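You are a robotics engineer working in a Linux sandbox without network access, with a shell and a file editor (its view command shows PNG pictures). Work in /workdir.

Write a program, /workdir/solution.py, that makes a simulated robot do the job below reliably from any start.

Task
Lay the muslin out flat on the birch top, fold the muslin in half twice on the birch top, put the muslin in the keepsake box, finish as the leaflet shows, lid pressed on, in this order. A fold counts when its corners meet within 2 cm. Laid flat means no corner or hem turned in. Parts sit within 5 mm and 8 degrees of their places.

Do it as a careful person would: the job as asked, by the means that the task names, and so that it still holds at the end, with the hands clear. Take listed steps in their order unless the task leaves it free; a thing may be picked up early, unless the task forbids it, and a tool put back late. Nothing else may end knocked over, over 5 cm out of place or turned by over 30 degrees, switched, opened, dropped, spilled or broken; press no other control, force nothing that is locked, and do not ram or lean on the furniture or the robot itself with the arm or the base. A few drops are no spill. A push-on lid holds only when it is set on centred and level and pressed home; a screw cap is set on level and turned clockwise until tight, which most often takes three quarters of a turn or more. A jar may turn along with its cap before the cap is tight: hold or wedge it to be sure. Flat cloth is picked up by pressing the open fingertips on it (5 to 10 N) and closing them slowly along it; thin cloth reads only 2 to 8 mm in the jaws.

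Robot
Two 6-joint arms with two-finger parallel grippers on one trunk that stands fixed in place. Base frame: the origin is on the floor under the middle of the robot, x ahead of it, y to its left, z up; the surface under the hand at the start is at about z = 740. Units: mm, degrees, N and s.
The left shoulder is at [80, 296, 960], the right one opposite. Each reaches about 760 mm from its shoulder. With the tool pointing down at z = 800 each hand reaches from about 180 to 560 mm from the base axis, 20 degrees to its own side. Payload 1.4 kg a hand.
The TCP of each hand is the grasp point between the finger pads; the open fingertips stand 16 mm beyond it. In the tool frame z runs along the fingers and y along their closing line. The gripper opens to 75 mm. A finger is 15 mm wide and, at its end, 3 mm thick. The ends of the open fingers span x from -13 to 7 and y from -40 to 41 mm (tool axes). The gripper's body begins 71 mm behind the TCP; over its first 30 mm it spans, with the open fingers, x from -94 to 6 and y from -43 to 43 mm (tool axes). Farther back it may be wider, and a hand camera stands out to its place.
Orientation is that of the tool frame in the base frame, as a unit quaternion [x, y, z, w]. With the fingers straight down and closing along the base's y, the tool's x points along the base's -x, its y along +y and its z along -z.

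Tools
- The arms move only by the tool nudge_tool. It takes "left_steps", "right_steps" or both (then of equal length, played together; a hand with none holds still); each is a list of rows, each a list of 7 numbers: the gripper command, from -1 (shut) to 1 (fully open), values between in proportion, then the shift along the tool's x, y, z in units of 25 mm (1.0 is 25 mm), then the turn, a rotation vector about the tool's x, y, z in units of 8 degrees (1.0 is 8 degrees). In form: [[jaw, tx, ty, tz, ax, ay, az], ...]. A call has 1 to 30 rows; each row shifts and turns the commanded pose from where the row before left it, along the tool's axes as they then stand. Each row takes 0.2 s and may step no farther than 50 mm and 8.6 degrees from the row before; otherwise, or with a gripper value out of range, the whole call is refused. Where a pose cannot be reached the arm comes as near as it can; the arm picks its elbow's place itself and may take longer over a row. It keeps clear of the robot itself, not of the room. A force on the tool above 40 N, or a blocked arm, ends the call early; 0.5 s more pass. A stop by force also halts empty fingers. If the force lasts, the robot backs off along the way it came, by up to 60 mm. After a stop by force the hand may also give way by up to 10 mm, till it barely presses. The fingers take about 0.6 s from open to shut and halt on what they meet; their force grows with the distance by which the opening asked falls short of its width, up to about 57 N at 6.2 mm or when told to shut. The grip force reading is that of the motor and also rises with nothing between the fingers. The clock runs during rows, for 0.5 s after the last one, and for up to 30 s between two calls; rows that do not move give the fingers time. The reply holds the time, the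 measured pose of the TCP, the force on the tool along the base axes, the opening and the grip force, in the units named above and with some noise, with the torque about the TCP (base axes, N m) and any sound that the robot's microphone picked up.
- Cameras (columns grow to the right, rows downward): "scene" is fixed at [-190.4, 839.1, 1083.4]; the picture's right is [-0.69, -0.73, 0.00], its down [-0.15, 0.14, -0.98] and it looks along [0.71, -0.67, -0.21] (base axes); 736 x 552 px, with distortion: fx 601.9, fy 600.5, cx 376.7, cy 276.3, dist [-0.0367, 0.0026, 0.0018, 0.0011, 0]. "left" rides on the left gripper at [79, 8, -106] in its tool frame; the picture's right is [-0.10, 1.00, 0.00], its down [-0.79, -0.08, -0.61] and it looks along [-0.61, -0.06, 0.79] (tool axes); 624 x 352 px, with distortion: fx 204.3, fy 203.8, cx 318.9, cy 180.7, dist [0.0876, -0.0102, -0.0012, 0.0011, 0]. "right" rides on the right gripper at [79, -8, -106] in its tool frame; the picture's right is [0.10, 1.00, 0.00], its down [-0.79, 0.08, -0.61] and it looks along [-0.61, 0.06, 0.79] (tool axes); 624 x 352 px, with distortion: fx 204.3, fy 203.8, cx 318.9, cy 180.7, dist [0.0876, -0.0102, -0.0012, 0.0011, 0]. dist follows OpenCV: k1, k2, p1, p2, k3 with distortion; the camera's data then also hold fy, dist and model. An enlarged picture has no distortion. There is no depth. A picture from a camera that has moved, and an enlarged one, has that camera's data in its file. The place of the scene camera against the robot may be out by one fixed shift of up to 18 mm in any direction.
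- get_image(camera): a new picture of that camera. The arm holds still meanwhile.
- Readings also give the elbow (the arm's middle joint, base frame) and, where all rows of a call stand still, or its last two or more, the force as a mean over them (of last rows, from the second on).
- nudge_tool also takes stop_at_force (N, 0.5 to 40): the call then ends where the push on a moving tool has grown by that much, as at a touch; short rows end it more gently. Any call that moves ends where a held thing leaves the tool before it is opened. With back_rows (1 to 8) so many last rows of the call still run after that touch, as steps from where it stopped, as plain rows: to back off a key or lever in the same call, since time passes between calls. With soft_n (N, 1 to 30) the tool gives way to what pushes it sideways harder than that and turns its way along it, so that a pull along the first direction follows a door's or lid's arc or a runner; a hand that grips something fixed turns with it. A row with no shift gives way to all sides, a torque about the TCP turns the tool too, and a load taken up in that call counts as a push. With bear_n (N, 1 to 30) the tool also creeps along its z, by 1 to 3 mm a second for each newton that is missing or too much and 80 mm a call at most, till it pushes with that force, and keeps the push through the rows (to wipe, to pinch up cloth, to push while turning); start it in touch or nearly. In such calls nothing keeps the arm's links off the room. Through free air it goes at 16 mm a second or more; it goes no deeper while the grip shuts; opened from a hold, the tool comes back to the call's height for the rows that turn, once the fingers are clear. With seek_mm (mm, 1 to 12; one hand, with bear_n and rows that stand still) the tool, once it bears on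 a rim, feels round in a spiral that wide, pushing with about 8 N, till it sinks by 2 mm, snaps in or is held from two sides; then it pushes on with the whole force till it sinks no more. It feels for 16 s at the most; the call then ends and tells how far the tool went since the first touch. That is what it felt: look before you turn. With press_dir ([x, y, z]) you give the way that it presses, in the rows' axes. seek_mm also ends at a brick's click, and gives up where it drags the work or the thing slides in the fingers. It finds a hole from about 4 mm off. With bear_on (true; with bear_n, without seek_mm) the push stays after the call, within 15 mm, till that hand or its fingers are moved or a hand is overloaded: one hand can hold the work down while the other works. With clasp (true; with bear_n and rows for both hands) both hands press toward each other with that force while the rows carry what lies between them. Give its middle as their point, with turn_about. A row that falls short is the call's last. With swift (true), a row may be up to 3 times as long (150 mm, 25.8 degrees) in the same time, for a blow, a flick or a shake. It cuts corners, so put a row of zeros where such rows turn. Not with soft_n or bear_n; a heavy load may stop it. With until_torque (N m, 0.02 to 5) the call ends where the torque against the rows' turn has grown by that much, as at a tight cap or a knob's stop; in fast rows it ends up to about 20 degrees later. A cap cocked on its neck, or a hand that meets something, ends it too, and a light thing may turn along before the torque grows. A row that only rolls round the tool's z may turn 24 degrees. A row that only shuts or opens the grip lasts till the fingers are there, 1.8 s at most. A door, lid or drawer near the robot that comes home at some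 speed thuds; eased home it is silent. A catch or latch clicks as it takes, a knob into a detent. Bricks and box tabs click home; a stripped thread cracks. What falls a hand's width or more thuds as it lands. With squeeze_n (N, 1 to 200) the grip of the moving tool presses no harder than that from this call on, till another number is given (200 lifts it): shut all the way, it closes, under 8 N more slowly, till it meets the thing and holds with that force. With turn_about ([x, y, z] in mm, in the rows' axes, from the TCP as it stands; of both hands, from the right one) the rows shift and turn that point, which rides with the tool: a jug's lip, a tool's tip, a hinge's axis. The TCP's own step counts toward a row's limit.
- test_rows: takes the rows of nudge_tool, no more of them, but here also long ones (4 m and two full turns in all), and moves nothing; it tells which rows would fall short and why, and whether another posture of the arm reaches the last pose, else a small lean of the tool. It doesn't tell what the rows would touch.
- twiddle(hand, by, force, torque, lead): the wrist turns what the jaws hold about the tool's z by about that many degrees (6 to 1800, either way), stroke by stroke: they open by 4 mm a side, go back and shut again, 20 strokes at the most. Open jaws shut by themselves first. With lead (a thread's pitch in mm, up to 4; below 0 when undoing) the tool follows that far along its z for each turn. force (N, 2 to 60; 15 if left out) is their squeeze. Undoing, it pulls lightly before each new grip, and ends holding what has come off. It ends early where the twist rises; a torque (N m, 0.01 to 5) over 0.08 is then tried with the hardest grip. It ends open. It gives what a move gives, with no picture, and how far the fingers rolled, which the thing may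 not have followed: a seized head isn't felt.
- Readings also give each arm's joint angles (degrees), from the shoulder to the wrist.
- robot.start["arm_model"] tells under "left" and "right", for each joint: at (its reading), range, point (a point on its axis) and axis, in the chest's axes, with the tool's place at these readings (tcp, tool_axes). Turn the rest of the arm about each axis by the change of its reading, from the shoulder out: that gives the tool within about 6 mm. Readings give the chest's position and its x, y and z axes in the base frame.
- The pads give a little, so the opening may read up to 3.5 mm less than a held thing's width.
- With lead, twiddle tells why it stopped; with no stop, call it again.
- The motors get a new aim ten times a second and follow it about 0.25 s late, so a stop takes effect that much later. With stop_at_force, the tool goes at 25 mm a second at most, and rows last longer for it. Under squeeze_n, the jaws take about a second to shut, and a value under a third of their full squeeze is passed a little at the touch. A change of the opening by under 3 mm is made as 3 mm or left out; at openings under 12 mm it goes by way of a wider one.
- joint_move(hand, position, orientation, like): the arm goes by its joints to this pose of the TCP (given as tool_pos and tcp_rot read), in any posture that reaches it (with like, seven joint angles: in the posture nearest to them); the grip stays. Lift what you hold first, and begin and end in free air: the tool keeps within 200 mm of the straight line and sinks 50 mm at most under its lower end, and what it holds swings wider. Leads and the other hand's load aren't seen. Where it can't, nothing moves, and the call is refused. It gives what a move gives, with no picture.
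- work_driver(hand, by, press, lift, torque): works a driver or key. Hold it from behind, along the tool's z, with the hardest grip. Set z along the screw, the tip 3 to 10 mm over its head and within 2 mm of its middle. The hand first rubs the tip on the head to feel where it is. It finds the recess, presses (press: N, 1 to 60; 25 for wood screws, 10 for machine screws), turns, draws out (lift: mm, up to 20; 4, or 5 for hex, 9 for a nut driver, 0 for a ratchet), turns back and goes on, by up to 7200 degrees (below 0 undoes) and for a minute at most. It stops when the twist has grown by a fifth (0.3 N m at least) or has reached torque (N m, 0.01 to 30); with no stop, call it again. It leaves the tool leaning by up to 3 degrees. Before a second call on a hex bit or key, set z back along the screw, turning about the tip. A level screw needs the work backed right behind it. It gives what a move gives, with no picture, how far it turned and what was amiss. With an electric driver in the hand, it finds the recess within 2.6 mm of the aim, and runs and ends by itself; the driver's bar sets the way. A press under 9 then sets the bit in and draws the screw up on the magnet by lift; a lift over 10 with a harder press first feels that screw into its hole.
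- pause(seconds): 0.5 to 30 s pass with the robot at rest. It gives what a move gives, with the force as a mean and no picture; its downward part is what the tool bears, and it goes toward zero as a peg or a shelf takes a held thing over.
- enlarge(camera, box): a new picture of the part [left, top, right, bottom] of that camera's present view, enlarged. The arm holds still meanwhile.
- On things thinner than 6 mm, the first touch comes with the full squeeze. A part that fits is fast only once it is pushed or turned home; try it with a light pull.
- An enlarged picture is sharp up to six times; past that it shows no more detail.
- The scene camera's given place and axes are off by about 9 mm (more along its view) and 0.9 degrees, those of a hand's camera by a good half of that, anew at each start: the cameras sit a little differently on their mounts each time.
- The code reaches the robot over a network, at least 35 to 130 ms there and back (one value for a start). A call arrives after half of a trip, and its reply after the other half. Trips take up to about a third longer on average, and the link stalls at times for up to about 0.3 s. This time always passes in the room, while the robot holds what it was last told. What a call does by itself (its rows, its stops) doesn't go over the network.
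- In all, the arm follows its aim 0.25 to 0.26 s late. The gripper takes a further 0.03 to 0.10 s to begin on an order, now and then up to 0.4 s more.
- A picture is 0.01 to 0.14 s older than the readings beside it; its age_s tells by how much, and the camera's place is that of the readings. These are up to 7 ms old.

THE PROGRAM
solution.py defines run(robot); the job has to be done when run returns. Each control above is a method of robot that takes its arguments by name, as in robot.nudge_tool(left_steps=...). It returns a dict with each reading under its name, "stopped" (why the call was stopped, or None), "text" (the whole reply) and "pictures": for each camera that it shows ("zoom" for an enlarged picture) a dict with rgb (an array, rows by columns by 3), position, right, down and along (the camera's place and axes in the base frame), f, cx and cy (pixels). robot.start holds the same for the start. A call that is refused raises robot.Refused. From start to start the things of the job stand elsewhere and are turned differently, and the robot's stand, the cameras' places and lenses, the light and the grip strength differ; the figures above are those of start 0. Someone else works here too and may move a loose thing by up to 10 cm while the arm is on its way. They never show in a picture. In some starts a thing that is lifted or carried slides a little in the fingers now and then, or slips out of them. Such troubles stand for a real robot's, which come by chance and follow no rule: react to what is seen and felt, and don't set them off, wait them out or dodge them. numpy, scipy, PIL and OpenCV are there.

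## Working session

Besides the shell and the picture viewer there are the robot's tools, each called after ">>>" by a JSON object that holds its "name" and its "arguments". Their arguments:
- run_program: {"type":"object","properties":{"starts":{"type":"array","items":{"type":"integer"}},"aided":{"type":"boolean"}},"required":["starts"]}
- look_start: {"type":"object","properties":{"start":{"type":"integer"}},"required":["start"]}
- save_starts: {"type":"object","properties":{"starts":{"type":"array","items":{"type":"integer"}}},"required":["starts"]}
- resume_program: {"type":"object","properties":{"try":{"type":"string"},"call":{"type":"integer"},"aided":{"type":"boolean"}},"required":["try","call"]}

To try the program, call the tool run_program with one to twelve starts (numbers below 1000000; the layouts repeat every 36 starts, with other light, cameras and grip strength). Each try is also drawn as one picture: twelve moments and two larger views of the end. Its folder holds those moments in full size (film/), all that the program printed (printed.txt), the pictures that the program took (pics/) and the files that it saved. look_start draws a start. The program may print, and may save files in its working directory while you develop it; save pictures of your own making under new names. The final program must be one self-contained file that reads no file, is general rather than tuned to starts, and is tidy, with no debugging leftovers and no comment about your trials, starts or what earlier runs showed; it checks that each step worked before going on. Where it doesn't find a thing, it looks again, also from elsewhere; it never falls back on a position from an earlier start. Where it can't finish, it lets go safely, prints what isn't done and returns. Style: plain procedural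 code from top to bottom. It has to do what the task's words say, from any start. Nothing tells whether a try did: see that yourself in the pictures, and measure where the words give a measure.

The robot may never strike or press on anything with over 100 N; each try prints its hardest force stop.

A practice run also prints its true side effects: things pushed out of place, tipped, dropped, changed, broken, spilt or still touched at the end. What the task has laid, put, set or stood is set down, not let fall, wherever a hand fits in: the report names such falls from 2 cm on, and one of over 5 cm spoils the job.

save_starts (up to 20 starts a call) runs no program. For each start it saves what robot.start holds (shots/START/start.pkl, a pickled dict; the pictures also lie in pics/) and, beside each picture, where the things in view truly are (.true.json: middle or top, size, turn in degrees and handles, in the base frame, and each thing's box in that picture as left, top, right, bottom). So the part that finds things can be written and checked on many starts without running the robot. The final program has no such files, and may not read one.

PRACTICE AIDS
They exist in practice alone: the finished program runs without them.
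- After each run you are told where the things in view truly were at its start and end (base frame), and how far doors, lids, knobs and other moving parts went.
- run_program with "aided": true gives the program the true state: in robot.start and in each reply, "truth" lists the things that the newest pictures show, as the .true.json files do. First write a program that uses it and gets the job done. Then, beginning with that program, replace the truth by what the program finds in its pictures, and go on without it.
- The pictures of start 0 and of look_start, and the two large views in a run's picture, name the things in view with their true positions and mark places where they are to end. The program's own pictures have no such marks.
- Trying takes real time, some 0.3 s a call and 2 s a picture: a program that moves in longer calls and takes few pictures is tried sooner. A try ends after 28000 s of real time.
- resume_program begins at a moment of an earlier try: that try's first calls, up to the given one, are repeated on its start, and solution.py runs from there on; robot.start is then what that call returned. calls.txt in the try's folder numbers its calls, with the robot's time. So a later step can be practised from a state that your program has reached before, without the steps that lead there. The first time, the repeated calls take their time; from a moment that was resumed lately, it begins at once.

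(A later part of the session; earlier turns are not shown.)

View /workdir/dev/a.png

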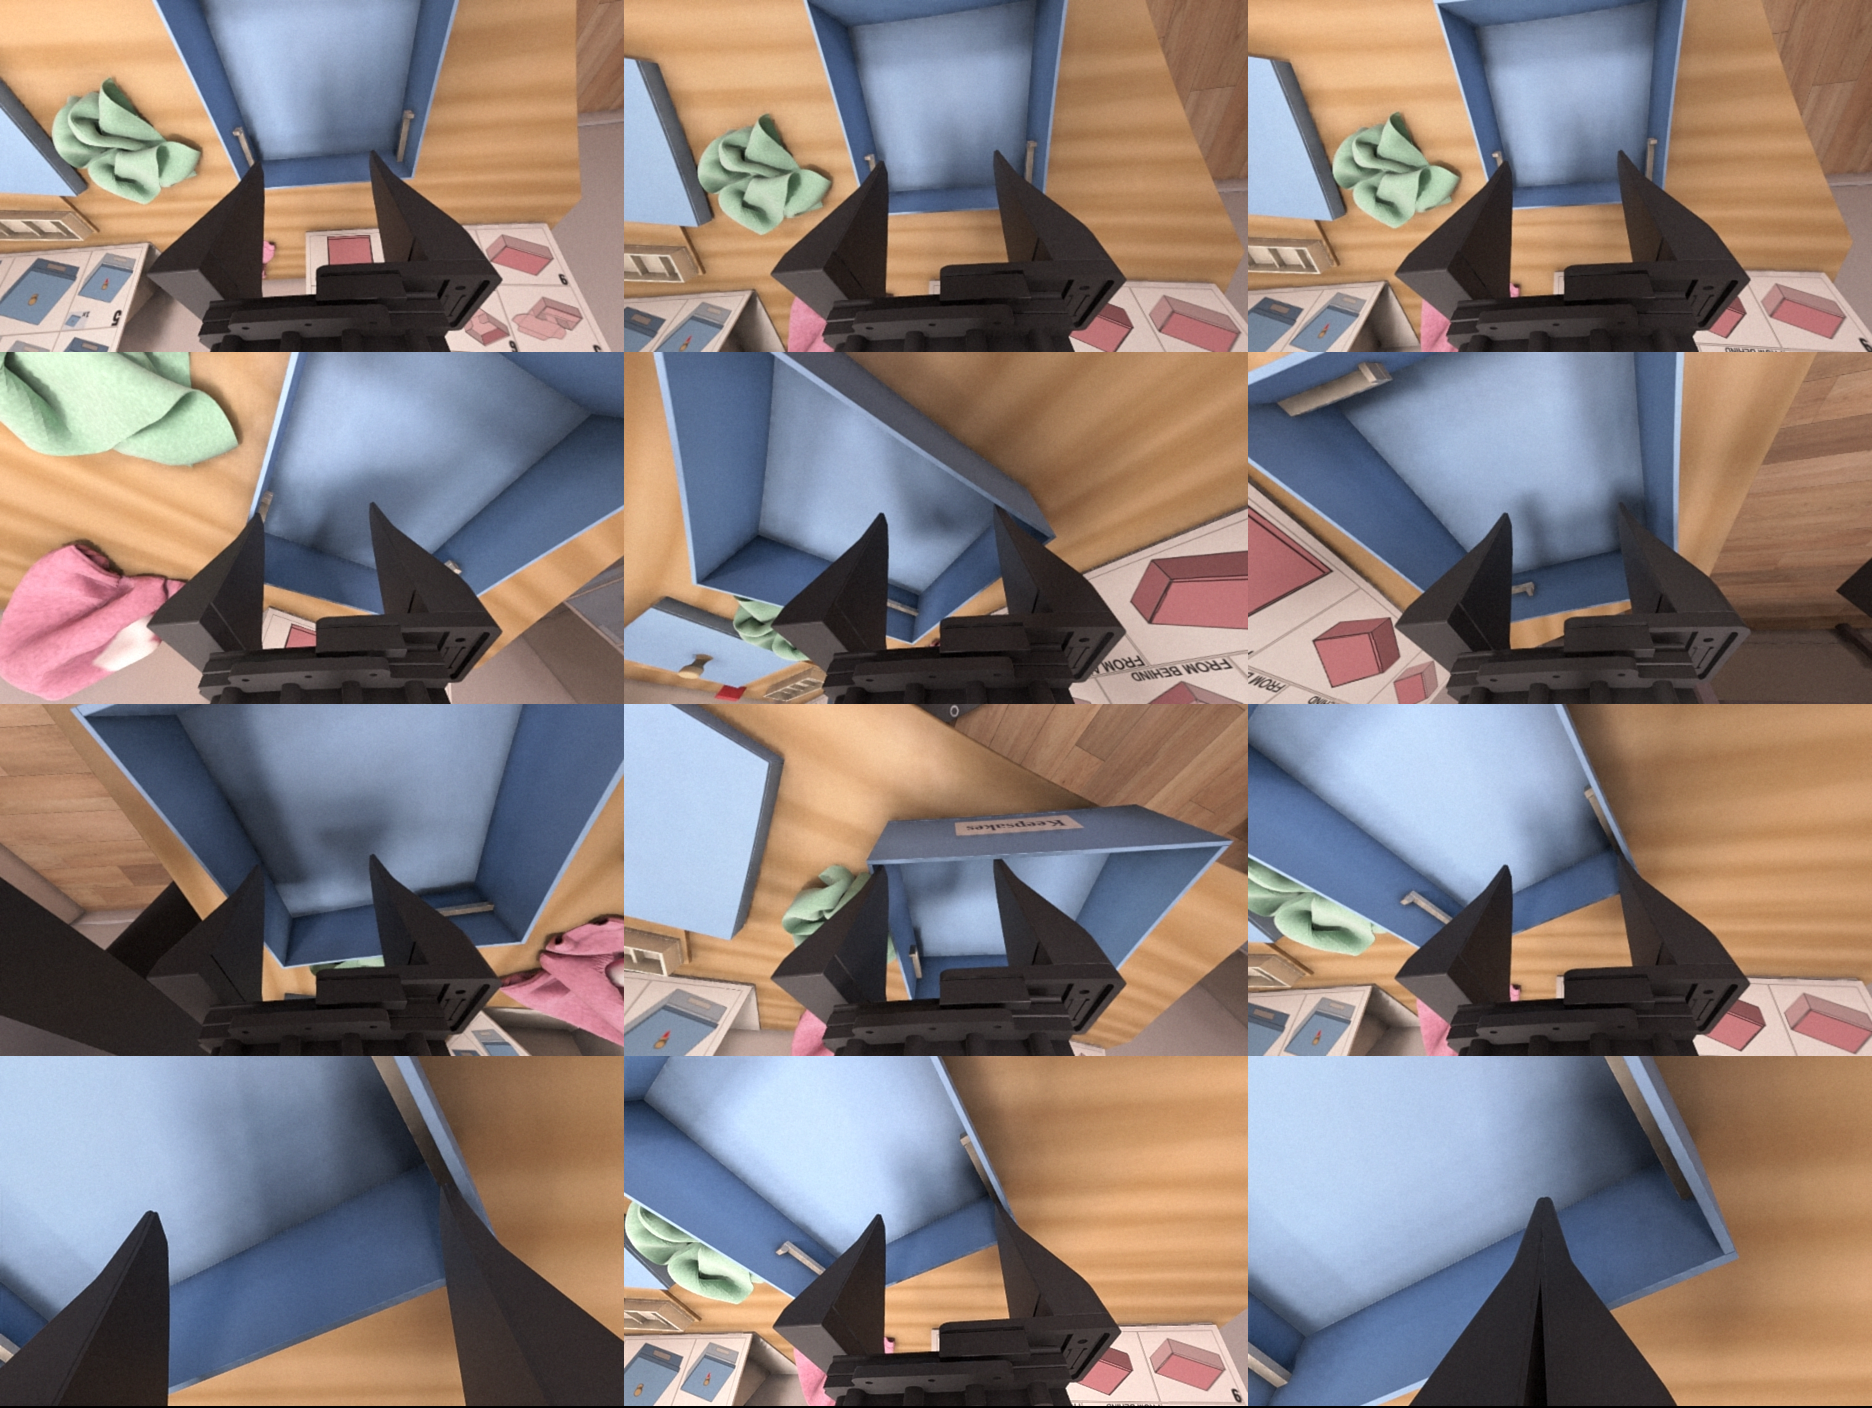

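```bash
cd /workdir
cat > dev/kin.py <<'E'
import numpy as np
from scipy.spatial.transform import Rotation as Rot
def rz(a):
    c,s=np.cos(np.radians(a)),np.sin(np.radians(a)); return np.array([[c,-s,0],[s,c,0],[0,0,1.]])
def ry(a):
    c,s=np.cos(np.radians(a)),np.sin(np.radians(a)); return np.array([[c,0,s],[0,1.,0],[-s,0,c]])
def rx(a):
    c,s=np.cos(np.radians(a)),np.sin(np.radians(a)); return np.array([[1.,0,0],[0,c,-s],[0,s,c]])
SG={'left':-1,'right':1}
def fk(h,q,g=(20,264,245,60,73.9,166.6,44.6)):
    s=SG[h]
    R=rz(s*q[0]); p=np.array([60,-300.*s,960])+R@[g[0],0,0]
    R=R@ry(q[1]); p=p+R@[0,0,g[1]]
    R=R@ry(q[2]); p=p+R@[-g[3],0,g[2]]
    R=R@ry(q[3]); p=p+R@[0,0,g[4]]
    R=R@rx(s*(q[4]-90))@rz(s*q[5]); p=p+R@[g[6],0,g[5]]
    return p,R
if __name__=='__main__':
    import pickle
    from scipy.optimize import least_squares
    np.set_printoptions(precision=2,suppress=True,linewidth=200)
    L=[e[2] for e in pickle.load(open('runs/005_start0/log.pkl','rb')) if e[0]=='nudge_tool'][19:]+[pickle.load(open(f'shots/{s}/start.pkl','rb')) for s in range(36)]
    def res(g):
        o=[]
        for r in L:
            for h in SG:
                q=np.delete(r[h+'_joint angles'],2); p,R=fk(h,q,g)
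                o+=[*(p-r[h+'_tool_pos']),*Rot.from_matrix(R@Rot.from_quat(r[h+'_tcp_rot']).as_matrix().T).as_rotvec(degrees=True)]
        return np.array(o)
    g=np.array((20,264,245,60,73.9,166.6,44.6))
    print(res(g).reshape(-1,12)[:20]); print(res(g).reshape(-1,12).std(0))
    s=least_squares(res,g); print(s.x,res(s.x).reshape(-1,12).std(0))
    for r in L[-36:-26]:
        print(r['arm_model']['left']['point'][5:],r['arm_model']['left']['tcp'],r['left_tool_pos'])
        p=r['pictures']['left']; P=np.array(r['left_tool_pos']);R=Rot.from_quat(r['left_tcp_rot']).as_matrix()
        print(R.T@(p['position']-P),R.T@p['right'],R.T@p['along'],p['cx'],p['cy'])
E
python3 dev/kin.py
```

```text
[[-0.52 -0.24 -0.31 -0.04 -0.04 -0.13 -0.28  0.2   0.01 -0.06 -0.02  0.02]
 [-0.9  -0.07 -0.06  0.07  0.04 -0.07 -0.28  0.2   0.01 -0.06 -0.02  0.02]
 [-0.65  0.04 -0.    0.03 -0.06  0.05 -0.28  0.2   0.01 -0.06 -0.02  0.02]
 [-0.61  0.01 -0.04 -0.02  0.02 -0.05 -0.28  0.2   0.01 -0.06 -0.02  0.02]
 [-0.65 -0.28 -0.52  0.06  0.1  -0.03 -0.28  0.2   0.01 -0.06 -0.02  0.02]
 [-0.56  0.25 -0.19 -0.07  0.04 -0.01 -0.28  0.2   0.01 -0.06 -0.02  0.02]
 [-0.39  0.23 -0.14  0.   -0.03  0.05 -0.28  0.2   0.01  0.05 -0.02  0.02]
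 [ 0.11 -0.71 -0.   -0.04 -0.03 -0.06 -0.28  0.2   0.01  0.05 -0.02  0.02]
 [-0.36 -0.04 -0.13  0.05 -0.01  0.01 -0.28  0.2   0.01  0.05 -0.02  0.02]
 [ 0.05  0.57 -0.07  0.09 -0.01 -0.05 -0.28  0.2   0.01  0.05 -0.02  0.02]
 [-0.66 -0.    0.04  0.11 -0.01 -0.01 -0.28  0.2   0.01  0.05 -0.02  0.02]
 [-0.67 -0.06 -0.48 -0.03 -0.    0.05 -0.28  0.3   0.01  0.05 -0.02  0.02]
 [-0.91 -0.1   0.04 -0.05  0.05 -0.02 -0.28  0.2   0.01  0.05 -0.02  0.02]
 [-0.56 -0.26 -0.47 -0.09 -0.04 -0.01 -0.28  0.2   0.01  0.05 -0.02  0.02]
 [-0.73 -0.34 -0.59 -0.06  0.09  0.   -0.18  0.3   0.11 -0.06 -0.02  0.02]
 [-0.64 -0.04 -0.25 -0.04  0.   -0.07 -0.73  0.08 -0.65  0.08  0.03 -0.07]
 [-0.55  0.01 -0.08  0.07 -0.07  0.02 -0.91  0.06 -0.19 -0.02 -0.08  0.02]
 [-0.52  0.08 -0.03  0.06 -0.04  0.02 -0.29  0.03  0.06 -0.01 -0.15  0.  ]
 [-0.59 -0.19 -0.68  0.06  0.01 -0.1  -0.75 -0.06 -0.47 -0.11 -0.03 -0.09]
 [-0.67 -0.01 -0.42  0.13  0.06 -0.07 -0.38 -0.03 -0.51  0.05  0.03  0.03]]
[0.21 0.23 0.2  0.05 0.05 0.07 0.23 0.18 0.22 0.06 0.06 0.06]
[ 20.04 264.29 245.06  59.74  68.4  171.95  44.12] [0.16 0.19 0.2  0.05 0.05 0.07 0.23 0.18 0.22 0.06 0.06 0.06]
[[401.4, 224.5, 176.1], [363.0, 233.1, 140.7]] [319.4, 233.5, 9.5] [319.4, 233.7, 969.6]
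[  80.37    7.43 -106.49] [-0.1  1.   0. ] [-0.61 -0.06  0.79] 318.9 180.7
[[423.3, 185.7, 176.0], [385.6, 197.3, 140.6]] [341.4, 196.7, 9.7] [341.3, 196.5, 969.6]
[  79.05    8.25 -106.29] [-0.1  1.   0. ] [-0.61 -0.06  0.79] 318.9 180.7
[[406.7, 215.6, 176.7], [368.6, 225.2, 141.2]] [325.4, 226.1, 10.0] [325.5, 226.1, 970.0]
[  78.88    7.88 -106.23] [-0.1  1.  -0. ] [-0.61 -0.06  0.79] 318.9 180.7
[[400.3, 225.8, 212.3], [362.0, 234.5, 176.8]] [319.1, 235.4, 45.4] [319.0, 235.4, 1005.4]
[  80.07    7.58 -106.3 ] [-0.1  1.  -0. ] [-0.61 -0.06  0.79] 318.9 180.7
[[398.6, 228.7, 176.2], [360.1, 236.9, 140.7]] [316.7, 237.0, 9.6] [316.7, 237.2, 969.7]
[  79.38    7.   -106.12] [-0.1  1.  -0. ] [-0.61 -0.06  0.79] 318.9 180.7
[[332.7, 59.1, 203.4], [303.3, 85.2, 167.9]] [260.0, 85.3, 36.7] [259.9, 85.3, 996.7]
[  78.39    7.07 -106.39] [-0.1  1.  -0. ] [-0.61 -0.06  0.79] 318.9 180.7
[[364.9, 158.1, 197.9], [329.1, 174.4, 162.4]] [285.0, 173.0, 31.5] [285.2, 173.2, 991.6]
[  80.32    6.98 -106.18] [-0.1  1.   0. ] [-0.61 -0.06  0.79] 318.9 180.7
[[374.8, 136.0, 176.7], [339.7, 153.9, 141.2]] [295.8, 152.8, 10.2] [295.7, 152.8, 970.2]
[  78.75    7.06 -106.48] [-0.1  1.  -0. ] [-0.61 -0.06  0.79] 318.9 180.7
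[[373.1, 141.1, 203.2], [337.8, 158.7, 167.9]] [293.4, 157.8, 37.0] [293.4, 157.8, 996.8]
[  80.44    8.1  -106.63] [-0.1  1.   0. ] [-0.61 -0.06  0.79] 318.9 180.7
[[402.6, 220.6, 174.7], [363.6, 229.9, 140.1]] [317.3, 231.6, 9.9] [317.2, 231.6, 969.9]
[  78.76    8.36 -106.62] [-0.1  1.  -0. ] [-0.61 -0.06  0.79] 318.9 180.7
```

```bash
cd /workdir; python3 -c "
import pickle
L=pickle.load(open('runs/005_start0/log.pkl','rb'))
L=[e for e in L if e[0]=='nudge_tool']
for e in L[20:23]:
    print([l for l in e[2]['text'].split('\n') if not l.startswith(('left_','right_','chest'))]); print([k for k in e[2] if not k.startswith(('left_','right_','chest'))])
"; cat runs/005_start0/calls.txt | sed -n 18,30p
```

```text
['time_s: 18.1', 'left hand out of reach, approached as far as the arm can: row 4 (row 4: joint 4 at its end (1 is at the shoulder); short by 1.0 mm and 6.0 degrees)', "left joints allow a turn about the tool's z of: [120.0, -120.0]"]
['stopped', 'text', 'time_s', 'left hand out of reach, approached as far as the arm can', "left joints allow a turn about the tool's z of", 'pictures']
['time_s: 19.0', 'left hand out of reach, approached as far as the arm can: row 1 (row 1: joint 4 at its end (1 is at the shoulder); short by 13.0 mm and 1.0 degrees)', "left joints allow a turn about the tool's z of: [120.0, -120.0]"]
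['stopped', 'text', 'time_s', 'left hand out of reach, approached as far as the arm can', "left joints allow a turn about the tool's z of", 'pictures']
['time_s: 20.8', "left joints allow a turn about the tool's z of: [120.0, -130.0]"]
['stopped', 'text', 'time_s', "left joints allow a turn about the tool's z of", 'pictures']
18 14.1 s nudge_tool
19 14.9 s nudge_tool
20 16.6 s nudge_tool
21 16.7 s get_image
22 18.1 s nudge_tool
23 18.2 s get_image
24 19.0 s nudge_tool
25 19.0 s get_image
26 20.8 s nudge_tool
27 20.9 s get_image
28 22.9 s nudge_tool
29 23.0 s get_image
30 26.2 s nudge_tool
```

```bash
cd /workdir; cat > dev/lib0.py <<'E'
import numpy as np, cv2, json, pickle, time
from scipy.spatial.transform import Rotation as Rot
np.set_printoptions(precision=1, suppress=True, linewidth=200)
LOG=[]
DOWN=np.diag([-1.,1,-1])
def rz(a):
    c,s=np.cos(np.radians(a)),np.sin(np.radians(a)); return np.array([[c,-s,0],[s,c,0],[0,0,1.]])
def ry(a):
    c,s=np.cos(np.radians(a)),np.sin(np.radians(a)); return np.array([[c,0,s],[0,1.,0],[-s,0,c]])
def rx(a):
    c,s=np.cos(np.radians(a)),np.sin(np.radians(a)); return np.array([[1.,0,0],[0,c,-s],[0,s,c]])
SG={'left':-1,'right':1}
LIM=np.array([[-148,173],[-88,118],[16,175],[-88,88],[2,178],[-118,118.]])
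def fk(h,q):
    s=SG[h]
    R=rz(s*q[0]); p=np.array([60,-300.*s,960])+R@[20,0,0]
    R=R@ry(q[1]); p=p+R@[0,0,264.2]
    R=R@ry(q[2]); p=p+R@[-59.8,0,245]
    R=R@ry(q[3]); p=p+R@[0,0,73.8]
    R=R@rx(s*(q[4]-90))@rz(s*q[5]); p=p+R@[44.1,0,166.6]
    return p,R
def ik(h,p,R,margin=2):
    s=SG[h]
    W=p-R@[44.1,0,166.6]-[60,-300.*s,960]
    az=np.degrees(np.arctan2(W[1],W[0])); M=rz(-az)@R
    side=np.degrees(np.arcsin(-M[1,2])); pitch=np.degrees(np.arctan2(M[0,2],M[2,2]))%360
    N=rx(-side)@ry(-pitch)@M
    r=np.hypot(W[0],W[1])-20-73.8*np.sin(np.radians(pitch)); z=W[2]-73.8*np.cos(np.radians(pitch))
    c=(r*r+z*z-264.2**2-252.2**2)/(2*264.2*252.2)
    if abs(c)>1: return None
    e=np.arccos(c); q2=np.degrees(np.arctan2(r,z)-np.arctan2(252.2*np.sin(e),264.2+252.2*np.cos(e)))
    q4=np.degrees(e)+13.72
    q=np.array([s*az,q2,q4,pitch-q2-q4,90+s*side,s*np.degrees(np.arctan2(N[1,0],N[0,0]))])
    return q if np.all(q>LIM[:,0]+margin) and np.all(q<LIM[:,1]-margin) else None
def azim(h,p): return np.degrees(np.arctan2(p[1]+300*SG[h],p[0]-60))
def ori(yaw=0,tilt=0,side=0): return rz(yaw)@ry(-tilt)@rx(side)@DOWN
def lean(h,p,yaw,tilt): a=azim(h,p); return rz(a)@ry(-tilt)@rz(yaw-a)@DOWN
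def feas(h,p,yaw,tilt=0,margin=3):
    for t in np.arange(tilt,70,2.):
        R=lean(h,p,yaw,t)
        if ik(h,np.array(p,float),R,margin) is not None: return R
def pose(r,h): return np.array(r[h+'_tool_pos'],float),Rot.from_quat(r[h+'_tcp_rot']).as_matrix()
S={}
def init(robot):
    S['robot']=robot; S['r']=robot.start
    S['cmd']={h:pose(robot.start,h) for h in SG}; S['jaw']={h:(1. if robot.start[h+'_gripper_width']>70 else -1. if robot.start[h+'_grip_force']>10 else robot.start[h+'_gripper_width']/37.5-1) for h in SG}
def call(name,**k):
    t=time.time()
    r=getattr(S['robot'],name)(**k)
    e={a:b for a,b in r.items() if a!='pictures'}
    e['pictures']={c:{a:b for a,b in p.items() if a!='rgb'} for c,p in r.get('pictures',{}).items()}
    if 'left_tool_pos' in r: S['r']=r
    else: e['reading']={a:b for a,b in S['r'].items() if a not in('pictures','text')}
    if r.get('pictures'): e['img']={c:cv2.imencode('.png',p['rgb'][:,:,::-1])[1] for c,p in r['pictures'].items()}
    if 'truth' in r: S['truth']={t['name']:t for t in r['truth']}
    LOG.append((name,k,e,time.time()-t))
    return r
def line(h,a,b,step=40,turn=8,n=None):
    (p0,R0),(p1,R1)=a,b
    rv=Rot.from_matrix(R0.T@R1).as_rotvec(degrees=True)
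    n=n or max(1,int(np.ceil(max(np.linalg.norm(p1-p0)/step,np.linalg.norm(rv)/turn))))
    return [(p0+(p1-p0)*i/n,R0@Rot.from_rotvec(rv*i/n,degrees=True).as_matrix()) for i in range(1,n+1)]
def jpath(h,a,b,step=40,turn=8):
    q0,q1=ik(h,*a,-5),ik(h,*b,0)
    for n in range(1,90):
        P=[a]+[fk(h,q0+(q1-q0)*i/n) for i in range(1,n)]+[b]
        if all(np.linalg.norm(u[0]-v[0])<=step and Rot.from_matrix(u[1].T@v[1]).magnitude()<=np.radians(turn) for u,v in zip(P,P[1:])): return P[1:]
def play(paths,jaws=None,rest=0,**k):
    paths={h:list(P)+[P[-1]]*rest for h,P in paths.items()}
    n=max(len(P) for P in paths.values())
    for h in paths: paths[h]+=[paths[h][-1]]*(n-len(paths[h]))
    for i in range(0,n,30):
        a={}
        for h,P in paths.items():
            rows=[];p0,R0=S['cmd'][h]
            for j,(p,R) in list(enumerate(P))[i:i+30]:
                if jaws and h in jaws: S['jaw'][h]=float(jaws[h] if np.isscalar(jaws[h]) else jaws[h][min(j,len(jaws[h])-1)])
                rows.append([float(v) for v in [S['jaw'][h],*(R0.T@(p-p0)/25),*(Rot.from_matrix(R0.T@R).as_rotvec(degrees=True)/8)]]); p0,R0=p,R
            a[h+'_steps']=rows; S['cmd'][h]=(p0,R0)
        r=call('nudge_tool',**a,**k)
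        odd=[l for l in r['text'].split('\n') if not l.startswith(('left_','right_','chest','time_s','truth')) and 'joints allow' not in l]
        if odd: print('  !!',r['time_s'],odd)
        if r['stopped'] or 'out of reach' in r['text'] or 'bear_n' in k:
            for h in paths: S['cmd'][h]=pose(r,h)
            if r['stopped'] or 'out of reach' in r['text']: break
    return r
def plan(h,p,R,step=40,turn=8):
    b=(np.array(p,float),R); P=line(h,S['cmd'][h],b,step,turn)
    if any(ik(h,*x,.5) is None for x in P): P=jpath(h,S['cmd'][h],b,step,turn)
    return P
def go(h,p,R=None,jaw=None,step=40,turn=8,rest=1,**k):
    R=S['cmd'][h][1] if R is None else R
    return play({h:plan(h,p,R,step,turn)},None if jaw is None else {h:jaw},rest,**k)
def run(robot):
    init(robot)
    if 'truth' in robot.start: S['truth']={t['name']:t for t in robot.start['truth']}
    try: main(robot)
    finally: pickle.dump(LOG,open('log.pkl','wb'))
E
cat > dev/e1.py <<'E'
def main(robot):
    o=np.array(S['truth']['keepsake box']['centre'])-[375,315,775]
    rng=np.random.default_rng(1)
    for h in ['left','right']:
        s=SG[h]
        for j in (1,0,-1,1):
            play({h:[S['cmd'][h]]},{h:j},3); call('enlarge',camera=h,box=[220,100,420,212])
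        n=0
        while n<22:
            p=np.array([rng.uniform(280,560),rng.uniform(-60,400) if h=='left' else rng.uniform(-360,100),rng.uniform(865,1000)])+o
            a=azim(h,p); R=feas(h,p,a+rng.uniform(-50,50) if h=='left' else max(a+rng.uniform(-50,50),-10),rng.uniform(-20,15))
            if R is None or R[2,2]>-.85: continue
            n+=1
            r=go(h,p,R,rest=2); P,Q=pose(r,h)
            print(h,p,'err',P-p,Rot.from_matrix(Q@R.T).as_rotvec(degrees=True),r[h+'_mean force'],r['time_s'])
            call('get_image',camera=h)
        go(h,*pose(robot.start,h))
E
cat dev/lib0.py dev/e1.py > solution.py; python3 -c "
from solution import *
for h in SG:
    q=np.array([12,8,98,73,80,12.]); print(ik(h,*fk(h,q)))
"
```

```text
[12.  8. 98. 73. 80. 12.]
[12.  8. 98. 73. 80. 12.]
```

>>> {"name": "run_program", "arguments": {"starts": [0,22,26,29], "aided": true}}

```text
start 0: the program crashed; ended at 109 s after 90 calls; force stops 0; side effects: none; picture: runs/006_start0/film.png
truly, at the start (base frame, mm): muslin middle [444.0, 51.0, 758.0], its own corners [[354.0, 88.0, 747.0], [394.0, 5.0, 741.0], [508.0, -1.0, 742.0], [453.0, 124.0, 741.0]], 21% lying open; birch top top [536.0, -5.0, 740.0], turned -90.0 degrees; keepsake box inside top [375.0, 315.0, 744.0], turned -90.0 degrees; little tray middle [563.0, -230.0, 756.0], turned -98.0 degrees; tooth tin middle [582.0, -390.0, 757.0], turned 61.0 degrees; toy brick middle [463.0, -378.0, 758.0], turned -91.0 degrees; keepsake lid middle [376.0, -148.0, 769.0], turned -102.0 degrees; room light switch middle [300.0, -483.0, 1150.0], slid to -0.0 (shut 0.0, open 4.0); keepsake box middle [375.0, 315.0, 775.0], turned -90.0 degrees; lid board middle [434.0, -245.0, 743.0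], turned -98.0 degrees
truly, at the end (base frame, mm): muslin middle [444.0, 51.0, 758.0], its own corners [[354.0, 88.0, 747.0], [394.0, 5.0, 741.0], [508.0, -1.0, 742.0], [453.0, 124.0, 741.0]], 21% lying open; birch top top [536.0, -5.0, 740.0], turned -90.0 degrees; keepsake box inside top [375.0, 315.0, 744.0], turned -90.0 degrees; little tray middle [563.0, -230.0, 756.0], turned -98.0 degrees; tooth tin middle [582.0, -390.0, 757.0], turned 61.0 degrees; toy brick middle [463.0, -378.0, 758.0], turned -91.0 degrees; keepsake lid middle [376.0, -148.0, 769.0], turned -102.0 degrees; keepsake box middle [375.0, 315.0, 775.0], turned -90.0 degrees; lid board middle [434.0, -245.0, 743.0], turned -98.0 degrees; pink baby t-shirt middle [741.0, 88.0, 770.0], its own corners (two of the hem, then the upper outer ends) [[681.0, 52.0, 742.0], [722.0, 73.0, 741.0], [817.0, 38.0, 744.0], [698.0, 179.0, 741.0]], the middle of its top edge [816.0, 132.0, 749.0], 24% lying open
truly, parts that move: room light switch slides from 0 (shut) to 4 (open) mm: -0 at the start, -0 to -0 on the way, -0 at the end
 [3.34, 0.07, -0.3] 51.4
left [473.6  22.1 918.5] err [ 1.4 -0.5  4.7] [-0.5 -0.4  0.6] [-8.46, 7.13, -2.62] 54.5
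left [397.9 -11.3 950.5] err [ 2.   1.8 -6.2] [ 0.5  0.3 -0.1] [6.24, -4.74, 1.77] 56.4
left [463.1 138.4 982.1] err [1.9 0.5 1.3] [ 0.2 -0.2 -0.4] [-3.82, 1.65, -1.82] 58.6
left [375.7 190.1 891.5] err [ 0.1 -1.1 -3.9] [ 0.3  0.6 -0.6] [4.9, -1.76, -0.15] 60.9
left [351.9 -26.3 899.8] err [-0.2  1.4  3.9] [-0.2 -0.4  0.5] [-4.33, 4.32, -0.71] 63.4
right [ 316.  -186.9  921.8] err [ 0.4 -3.9  1.7] [-0.3 -0.1  0.1] [-4.28, -2.92, -1.43] 74.8
right [444.2  26.3 963.1] err [11.   5.2 17.1] [ 2.7 -3.4  0.3] [-4.0, -3.91, -1.45] 77.2
right [ 383.  -309.5  892.4] err [3.9 1.5 4.9] [ 0.1 -1.6 -0.1] [-1.23, -0.13, 1.13] 80.1
right [367.7 -94.7 996.2] err [-0.9 -0.3 -1. ] [ 0.3  0.1 -0.6] [-3.19, -2.78, -3.3] 83.2
right [492.6 -85.4 988.9] err [-4.7  1.3 -5.1] [-0.6  0.9  0.7] [-4.83, -2.38, -2.72] 85.1
right [ 301.6 -135.3  893.7] err [ 0.3 -0.9 -1.5] [-0.7  0.6  0.3] [4.16, 1.47, 0.0] 87.5
right [ 499.8 -224.3  968.8] err [-1.   0.5  4.3] [-0.4 -0.8 -0.3] [-9.61, -1.56, -4.26] 89.8
right [ 550.2 -175.2  904.9] err [11.6  1.3  1.4] [ 1.  -3.  -0.6] [-10.39, -3.08, -3.37] 91.9
right [ 485.4 -273.6  918. ] err [ 1.9 -0.2 -2.9] [-0.4  0.4  0.5] [9.0, 0.65, 1.91] 94.5
right [389.2  88.4 949.4] err [-0.6  0.6  4. ] [ 0.7 -0.5 -0.7] [-6.88, -7.98, -3.66] 97.6
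right [ 366.5 -178.   992. ] err [ 2.4  0.4 -2.8] [-0.6 -0.3  0.6] [4.93, 2.18, 2.28] 100.7
right [ 492.3 -194.5  951.6] err [-1.6  2.2 -1.6] [ 0.4 -0.5 -0.1] [-8.92, -0.81, -4.03] 102.6
right [ 421.1 -352.3  931.6] err [ 4.2  2.2 -8.2] [ 0.4  0.  -0.1] [6.4, 0.3, 0.38] 104.6
right [ 489.5 -156.3  893.3] err [6.8 1.9 4.4] [ 1.2 -2.   0.1] [-12.22, -5.04, -2.92] 106.9
  !! 109.2 ['right hand out of reach, approached as far as the arm can: row 8 (row 8: the arm would meet the other arm; short by 20.0 mm and 2.0 degrees)']
Traceback (most recent call last):
  File "solution.py", line 97, in run
    try: main(robot)
         ~~~~^^^^^^^
  File "solution.py", line 113, in main
    print(h,p,'err',P-p,Rot.from_matrix(Q@R.T).as_rotvec(degrees=True),r[h+'_mean force'],r['time_s'])
                                                                       ~^^^^^^^^^^^^^^^^^
KeyError: 'right_mean force'

start 22: the program crashed; ended at 99 s after 80 calls; force stops 0; side effects: none; picture: runs/006_start22/film.png
truly, at the start (base frame, mm): muslin middle [480.0, 44.0, 760.0], its own corners [[392.0, 55.0, 746.0], [423.0, 11.0, 741.0], [543.0, -6.0, 742.0], [512.0, 146.0, 741.0]], 23% lying open; birch top top [536.0, -5.0, 740.0], turned -90.0 degrees; keepsake box inside top [375.0, 315.0, 744.0], turned -90.0 degrees; little tray middle [582.0, -243.0, 756.0], turned -89.0 degrees; tooth tin middle [545.0, -422.0, 756.0], turned -76.0 degrees; toy brick middle [389.0, -373.0, 758.0], turned -166.0 degrees; keepsake lid middle [369.0, -190.0, 768.0], turned -80.0 degrees; lid board middle [456.0, -277.0, 743.0], turned -89.0 degrees; keepsake box middle [375.0, 315.0, 775.0], turned -90.0 degrees
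truly, at the end (base frame, mm): muslin middle [480.0, 44.0, 760.0], its own corners [[392.0, 55.0, 746.0], [423.0, 11.0, 741.0], [543.0, -6.0, 742.0], [512.0, 146.0, 741.0]], 23% lying open; birch top top [536.0, -5.0, 740.0], turned -90.0 degrees; keepsake box inside top [375.0, 315.0, 744.0], turned -90.0 degrees; little tray middle [582.0, -243.0, 756.0], turned -89.0 degrees; tooth tin middle [545.0, -422.0, 756.0], turned -76.0 degrees; toy brick middle [389.0, -373.0, 758.0], turned -166.0 degrees; keepsake lid middle [369.0, -190.0, 768.0], turned -80.0 degrees; keepsake box middle [375.0, 315.0, 775.0], turned -90.0 degrees; lid board middle [456.0, -277.0, 743.0], turned -89.0 degrees; pink baby t-shirt middle [741.0, 88.0, 770.0], its own corners (two of the hem, then the upper outer ends) [[681.0, 52.0, 742.0], [722.0, 73.0, 741.0], [817.0, 38.0, 744.0], [698.0, 179.0, 741.0]], the middle of its top edge [816.0, 132.0, 749.0], 24% lying open
 -2.1  3.5] [-0.6 -0.2  0.5] [-6.66, 7.84, -3.57] 39.8
left [358.9  39.  951.3] err [ 0.5 -0.3 -5. ] [ 0.8  0.5 -0.9] [5.24, -4.09, 1.53] 41.5
left [322.1 161.8 985.8] err [ 2.2 -4.  -3.3] [-0.  -0.1  0.1] [4.07, -3.13, 1.6] 43.4
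left [286.9 249.8 989.1] err [ 1.3 -0.7  0.4] [ 0.4  0.3 -1. ] [1.72, -0.78, 1.3] 46.0
left [464.9  53.  968.7] err [0.8 1.2 5.7] [-0.3 -0.6  0.4] [-9.01, 6.26, -4.34] 49.4
left [297.6 319.7 887.2] err [ 2.1  0.2 -0.3] [-0.1  0.6 -0.3] [3.46, -0.22, 0.75] 52.2
left [473.6  22.1 918.5] err [ 2.7 -1.4  3.8] [-0.5 -0.5  0.6] [-7.08, 5.61, -1.98] 55.4
left [397.9 -11.3 950.5] err [ 1.2  1.8 -8. ] [ 1.   0.6 -0.3] [9.28, -7.87, 2.89] 57.3
left [463.1 138.4 982.1] err [ 0.4 -0.7 -0.8] [ 0.4  0.  -0.5] [-4.76, 2.13, -3.35] 59.6
left [375.7 190.1 891.5] err [-3.1 -2.5 -1.1] [ 0.5  0.5 -1. ] [7.23, -2.85, 0.12] 62.0
left [351.9 -26.3 899.8] err [ 2.9 -0.7  2.7] [-0.4 -0.5  0.5] [-5.35, 5.14, -1.56] 64.5
right [ 316.  -186.9  921.8] err [0.3 0.1 1.6] [ 0.  -0.3 -0. ] [-4.48, -2.25, -1.57] 76.1
right [444.2  26.3 963.1] err [-0.2 -0.7  4.3] [ 0.8 -0.5  0. ] [-7.32, -6.4, -4.14] 78.6
right [ 383.  -309.5  892.4] err [ 5.2 -0.7  5.2] [ 0.1 -1.8 -0.1] [1.06, 0.24, 2.24] 81.5
right [367.7 -94.7 996.2] err [-0.7 -2.5 -4.3] [ 0.   0.6 -0.5] [-4.3, -3.22, -3.7] 84.7
right [492.6 -85.4 988.9] err [-2.2 -0.2  2.3] [ 0.3 -0.3  0.7] [-4.12, -1.72, -1.73] 86.5
right [ 301.6 -135.3  893.7] err [ 0.5 -2.7 -1.5] [-0.6  0.3  0.3] [5.21, 1.94, 0.36] 89.0
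right [ 499.8 -224.3  968.8] err [0.4 1.9 2. ] [ 0.  -0.1 -0.1] [-9.9, -0.77, -3.81] 91.3
right [ 550.2 -175.2  904.9] err [ 0.6 -1.2  2.4] [ 0.3 -0.6 -0.4] [-10.5, -3.75, -2.56] 93.6
right [ 485.4 -273.6  918. ] err [-1.2  2.2 -7.1] [-0.1  1.1  0.7] [7.99, 0.88, 1.24] 96.3
  !! 98.8 ['right hand out of reach, approached as far as the arm can: row 9 (row 9: the arm would meet the other arm; short by 5.0 mm and 1.0 degrees)']
Traceback (most recent call last):
  File "solution.py", line 97, in run
    try: main(robot)
         ~~~~^^^^^^^
  File "solution.py", line 113, in main
    print(h,p,'err',P-p,Rot.from_matrix(Q@R.T).as_rotvec(degrees=True),r[h+'_mean force'],r['time_s'])
                                                                       ~^^^^^^^^^^^^^^^^^
KeyError: 'right_mean force'

start 26: the program crashed; ended at 110 s after 90 calls; force stops 0; side effects: none; picture: runs/006_start26/film.png
truly, at the start (base frame, mm): muslin middle [486.0, 31.0, 763.0], its own corners [[399.0, 41.0, 744.0], [445.0, -4.0, 741.0], [539.0, -44.0, 748.0], [494.0, 129.0, 743.0]], 21% lying open; birch top top [536.0, -5.0, 740.0], turned -90.0 degrees; keepsake box inside top [375.0, 315.0, 744.0], turned -90.0 degrees; little tray middle [599.0, -212.0, 755.0], turned 87.0 degrees; tooth tin middle [599.0, -374.0, 757.0], turned -76.0 degrees; toy brick middle [502.0, -390.0, 758.0], turned -15.0 degrees; keepsake lid middle [388.0, -153.0, 769.0], turned 66.0 degrees; keepsake box middle [375.0, 315.0, 775.0], turned -90.0 degrees; lid board middle [433.0, -262.0, 743.0], turned -90.0 degrees; pink baby t-shirt middle [741.0, 88.0, 770.0], its own corners (two of the hem, then the upper outer ends) [[681.0, 52.0, 742.0], [722.0, 73.0, 741.0], [817.0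, 38.0, 744.0], [698.0, 179.0, 741.0]], the middle of its top edge [816.0, 132.0, 749.0], 24% lying open
truly, at the end (base frame, mm): muslin middle [486.0, 31.0, 763.0], its own corners [[399.0, 41.0, 744.0], [445.0, -4.0, 741.0], [539.0, -44.0, 748.0], [494.0, 129.0, 743.0]], 21% lying open; keepsake box inside top [375.0, 315.0, 744.0], turned -90.0 degrees; little tray middle [599.0, -212.0, 755.0], turned 87.0 degrees; tooth tin middle [599.0, -374.0, 757.0], turned -76.0 degrees; toy brick middle [502.0, -390.0, 758.0], turned -15.0 degrees; keepsake lid middle [388.0, -153.0, 769.0], turned 66.0 degrees; keepsake box middle [375.0, 315.0, 775.0], turned -90.0 degrees; lid board middle [433.0, -262.0, 743.0], turned -90.0 degrees; pink baby t-shirt middle [741.0, 88.0, 770.0], its own corners (two of the hem, then the upper outer ends) [[681.0, 52.0, 742.0], [722.0, 73.0, 741.0], [817.0, 38.0, 744.0], [698.0, 179.0, 741.0]], the middle of its top edge [816.0, 132.0, 749.0], 24% lying open
05, -0.12, -0.51] 51.8
left [473.6  22.1 918.5] err [ 1.9 -1.1  7.9] [-0.9 -1.   0.5] [-7.52, 6.56, -2.25] 54.9
left [397.9 -11.3 950.5] err [ 0.5  1.8 -6.9] [ 1.   0.7 -0.3] [7.88, -6.82, 2.63] 56.8
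left [463.1 138.4 982.1] err [1.7 0.1 5.9] [ 0.2 -1.4 -0.6] [-8.32, 3.48, -3.47] 59.1
left [375.7 190.1 891.5] err [-1.6  0.3 -2.1] [ 0.3  0.7 -0.9] [1.74, -0.86, -0.61] 61.4
left [351.9 -26.3 899.8] err [1.9 1.  4.6] [-0.1 -0.8  0.2] [-5.52, 5.51, -1.61] 63.9
right [ 316.  -186.9  921.8] err [-3.3 -3.4 -0.1] [-0.3  0.1  0.2] [-4.32, -2.21, -1.11] 75.7
right [444.2  26.3 963.1] err [ 0.1 -2.9  3.6] [0.  0.5 0.2] [-2.77, -3.21, -1.38] 78.2
right [ 383.  -309.5  892.4] err [ 4.1 -1.5  7.2] [-0.  -1.7 -0.6] [-0.24, -0.08, 1.72] 81.1
right [367.7 -94.7 996.2] err [0.  1.2 1.6] [ 0.9 -0.2 -0.6] [-5.05, -3.63, -2.86] 84.1
right [492.6 -85.4 988.9] err [-0.3  0.2  2.8] [ 0.2 -0.3  0.5] [-0.62, -0.43, 0.25] 86.0
right [ 301.6 -135.3  893.7] err [-0.1 -3.  -3. ] [-1.   0.5  0.3] [5.52, 2.36, 0.12] 88.5
right [ 499.8 -224.3  968.8] err [-0.1  0.9  3. ] [-0.  -0.4 -0.5] [-9.85, -1.87, -3.25] 90.8
right [ 550.2 -175.2  904.9] err [ 0.2 -1.5  9.5] [ 0.6 -0.9 -0.9] [-6.0, -2.07, -0.07] 92.9
right [ 485.4 -273.6  918. ] err [-0.9 -0.3 -6. ] [-0.6  0.6  0.4] [8.0, 0.62, 1.15] 95.5
right [389.2  88.4 949.4] err [ 10.1 -16.3   7.8] [-0.6 -0.5 -2.8] [-4.7, -10.72, -2.5] 98.6
right [ 366.5 -178.   992. ] err [ 4.2  1.1 -2.4] [-0.3 -0.9  0.6] [4.64, 1.45, 1.59] 101.7
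right [ 492.3 -194.5  951.6] err [-1.8  1.7  1.2] [ 0.6 -0.8 -0.4] [-5.7, -1.14, -2.38] 103.6
right [ 421.1 -352.3  931.6] err [ 3.8  1.7 -6.3] [ 0.4 -0.1 -0.3] [7.78, -0.26, 0.93] 105.7
right [ 489.5 -156.3  893.3] err [-0.7  0.3  2.7] [ 0.5 -0.4  0.3] [-10.66, -4.45, -2.27] 108.0
  !! 110.2 ['right hand out of reach, approached as far as the arm can: row 8 (row 8: the arm would meet the other arm; short by 24.0 mm and 3.0 degrees)']
Traceback (most recent call last):
  File "solution.py", line 97, in run
    try: main(robot)
         ~~~~^^^^^^^
  File "solution.py", line 113, in main
    print(h,p,'err',P-p,Rot.from_matrix(Q@R.T).as_rotvec(degrees=True),r[h+'_mean force'],r['time_s'])
                                                                       ~^^^^^^^^^^^^^^^^^
KeyError: 'right_mean force'

start 29: the program crashed; ended at 100 s after 80 calls; force stops 0; side effects: none; picture: runs/006_start29/film.png
truly, at the start (base frame, mm): muslin middle [473.0, 27.0, 759.0], its own corners [[389.0, 49.0, 745.0], [432.0, -26.0, 741.0], [535.0, 10.0, 741.0], [506.0, 140.0, 741.0]], 24% lying open; birch top top [536.0, -5.0, 740.0], turned -90.0 degrees; keepsake box inside top [375.0, 315.0, 744.0], turned -90.0 degrees; little tray middle [608.0, -179.0, 755.0], turned -89.0 degrees; tooth tin middle [568.0, -394.0, 758.0], turned -88.0 degrees; toy brick middle [510.0, -414.0, 758.0], turned 73.0 degrees; keepsake lid middle [430.0, -158.0, 769.0], turned 174.0 degrees; keepsake box middle [375.0, 315.0, 775.0], turned -90.0 degrees; lid board middle [443.0, -288.0, 743.0], turned -88.0 degrees
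truly, at the end (base frame, mm): muslin middle [473.0, 27.0, 759.0], its own corners [[389.0, 49.0, 745.0], [432.0, -26.0, 741.0], [535.0, 10.0, 741.0], [506.0, 140.0, 741.0]], 24% lying open; birch top top [536.0, -5.0, 740.0], turned -90.0 degrees; keepsake box inside top [375.0, 315.0, 744.0], turned -90.0 degrees; little tray middle [608.0, -179.0, 755.0], turned -89.0 degrees; tooth tin middle [568.0, -394.0, 758.0], turned -88.0 degrees; toy brick middle [510.0, -414.0, 758.0], turned 73.0 degrees; keepsake lid middle [430.0, -158.0, 769.0], turned 174.0 degrees; keepsake box middle [375.0, 315.0, 775.0], turned -90.0 degrees; pink baby t-shirt middle [741.0, 88.0, 770.0], its own corners (two of the hem, then the upper outer ends) [[681.0, 52.0, 742.0], [722.0, 73.0, 741.0], [817.0, 38.0, 744.0], [698.0, 179.0, 741.0]], the middle of its top edge [816.0, 132.0, 749.0], 24% lying open; lid board middle [443.0, -288.0, 743.0], turned -88.0 degrees
2.76, -3.05, 1.17] 43.4
left [286.9 249.8 989.1] err [-0.4 -1.5 -0.2] [ 0.3  0.3 -0.9] [3.3, -1.13, 2.4] 46.1
left [464.9  53.  968.7] err [-0.2  2.1  6. ] [-0.5 -0.9  0.6] [-7.22, 5.19, -3.61] 49.4
left [297.6 319.7 887.2] err [ 0.5 -1.5  0.5] [-0.1  0.6 -0.2] [5.25, 0.24, -0.07] 52.4
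left [473.6  22.1 918.5] err [1.4 1.9 7.6] [-0.7 -0.4  0.6] [-6.94, 5.57, -2.06] 55.5
left [397.9 -11.3 950.5] err [ 0.5  1.8 -6.1] [ 0.7  0.7 -0.2] [7.98, -6.86, 2.64] 57.4
left [463.1 138.4 982.1] err [2.2 0.5 6. ] [ 0.  -1.2 -0.3] [-6.44, 2.52, -2.32] 59.7
left [375.7 190.1 891.5] err [-0.1 -2.1 -1.7] [ 0.2  0.9 -0.6] [6.48, -2.3, 0.19] 62.1
left [351.9 -26.3 899.8] err [ 1.2 -0.5  3.2] [-0.2 -0.6  0.5] [-3.84, 3.68, -0.82] 64.6
right [ 316.  -186.9  921.8] err [-2.3 -1.   0.7] [-0.1  0.3  0.3] [-5.14, -2.24, -1.37] 76.6
right [444.2  26.3 963.1] err [ -1.4  -1.9 -10.9] [-1.2  2.   0.1] [-0.39, -0.82, -0.53] 79.1
right [ 383.  -309.5  892.4] err [-0.8  0.5  1.7] [ 0.3 -0.4 -0.3] [-5.03, 0.29, -1.07] 82.1
right [367.7 -94.7 996.2] err [-1.1 -2.3 -0.1] [ 0.5  0.6 -0.4] [-4.3, -3.33, -3.31] 85.2
right [492.6 -85.4 988.9] err [-2.1 -0.4  8.4] [ 0.7 -1.   0.6] [-3.36, -1.67, -1.36] 87.1
right [ 301.6 -135.3  893.7] err [1.7 0.5 0.7] [-0.6 -0.   0.1] [5.23, 2.11, 0.52] 89.6
right [ 499.8 -224.3  968.8] err [ 4.8  0.7 12.5] [ 0.1 -1.8 -0.4] [-6.07, -0.67, -1.96] 91.9
right [ 550.2 -175.2  904.9] err [-3.2 -3.4 -4.5] [-0.2  1.5 -0.8] [0.18, -0.4, 0.11] 94.0
right [ 485.4 -273.6  918. ] err [ -5.2  -0.6 -10.9] [-0.3  2.   0.3] [2.0, 0.22, -2.03] 96.8
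  !! 99.6 ['right hand out of reach, approached as far as the arm can: row 10 (row 10: the arm would meet the other arm; short by 29.0 mm and 6.0 degrees)', 'the right forearm leant on something, up to 15 N', 'stops so far: 1', 'stopped in row 11 (right hand): the arm was blocked (forearm on the other arm); the commanded pose is now the measured one']
Traceback (most recent call last):
  File "solution.py", line 97, in run
    try: main(robot)
         ~~~~^^^^^^^
  File "solution.py", line 113, in main
    print(h,p,'err',P-p,Rot.from_matrix(Q@R.T).as_rotvec(degrees=True),r[h+'_mean force'],r['time_s'])
                                                                       ~^^^^^^^^^^^^^^^^^
KeyError: 'right_mean force'
```

```bash
cd /workdir
cat > dev/ba.py <<'E'
import sys,pickle,numpy as np,cv2
sys.path.insert(0,'/workdir/dev')
from lib0 import *
from scipy.optimize import least_squares
from scipy.sparse import lil_matrix
def views(run):
    V=[]
    for n,k,e,t in pickle.load(open(run+'/log.pkl','rb')):
        if n=='get_image':
            h=k['camera']; p=e['pictures'][h]; r=e['reading']
            V.append(dict(h=h,im=cv2.imdecode(e['img'][h],1),p=p,r=r,q=np.delete(r[h+'_joint angles'],2),C=p['position'],R=np.array([p['right'],p['down'],p['along']]).T))
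    return V
def norm(p,uv):
    K=np.array([[p['f'],0,p['cx']],[0,p.get('fy',p['f']),p['cy']],[0,0,1]])
    return cv2.undistortPointsIter(np.array(uv,float).reshape(-1,1,2),K,p.get('dist',np.zeros(5)),None,None,(3,30,1e-8)).reshape(-1,2)
def tracks(V):
    sift=cv2.SIFT_create(contrastThreshold=0.015)
    for h in SG:
        st=np.array([cv2.cvtColor(v['im'],cv2.COLOR_BGR2GRAY) for v in V if v['h']==h])
        m=(np.median(st,0)<60).astype(np.uint8); m=1-cv2.dilate(m,np.ones((11,11)))
        for v in V:
            if v['h']!=h: continue
            kp,d=sift.detectAndCompute(cv2.cvtColor(v['im'],cv2.COLOR_BGR2GRAY),m)
            v['uv']=np.array([k.pt for k in kp])-.25; v['d']=np.sqrt(d/d.sum(1,keepdims=True)); v['n']=norm(v['p'],v['uv'])
    M=[]
    bf=cv2.BFMatcher()
    for i,a in enumerate(V):
        for j,b in enumerate(V[:i]):
            m=np.array([(x.queryIdx,x.trainIdx) for x,y in bf.knnMatch(a['d'],b['d'],k=2) if x.distance<.72*y.distance])
            if len(m)<20: continue
            E,ok=cv2.findEssentialMat(a['n'][m[:,0]],b['n'][m[:,1]],np.eye(3),cv2.RANSAC,.999,.7/204)
            if ok is None or ok.sum()<18: continue
            M.append((i,j,m[ok.ravel()>0]))
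    return M
if __name__=='__main__':
    for s in [0,22,26,29]:
        V=views(f'runs/006_start{s}'); M=tracks(V)
        print(s,len(V),len(M),sum(len(m[2]) for m in M),sum(V[i]['h']!=V[j]['h'] for i,j,m in M))
        pickle.dump((V,M),open(f'dev/ba{s}.pkl','wb'))
E
time python3 dev/ba.py; python3 -c "import cv2,scipy,numpy;print(cv2.__version__,scipy.__version__,numpy.__version__)"; which gcc g++ cc; python3 -c "import matplotlib" ; python3 -c "import torch"; python3 -c "import mujoco"
```

```text
0 36 115 3999 26
22 31 72 2692 15
26 36 109 4349 29
29 31 66 2078 12
4.12.0 1.16.1 2.3.5
real	0m30.817s
user	0m40.108s
sys	0m0.957s
which: no gcc in (/usr/local/sbin:/usr/local/bin:/usr/sbin:/usr/bin:/sbin:/bin)
which: no g++ in (/usr/local/sbin:/usr/local/bin:/usr/sbin:/usr/bin:/sbin:/bin)
which: no cc in (/usr/local/sbin:/usr/local/bin:/usr/sbin:/usr/bin:/sbin:/bin)
Traceback (most recent call last):
  File "<string>", line 1, in <module>
    import matplotlib
ModuleNotFoundError: No module named 'matplotlib'
Traceback (most recent call last):
  File "<string>", line 1, in <module>
    import torch
ModuleNotFoundError: No module named 'torch'
```

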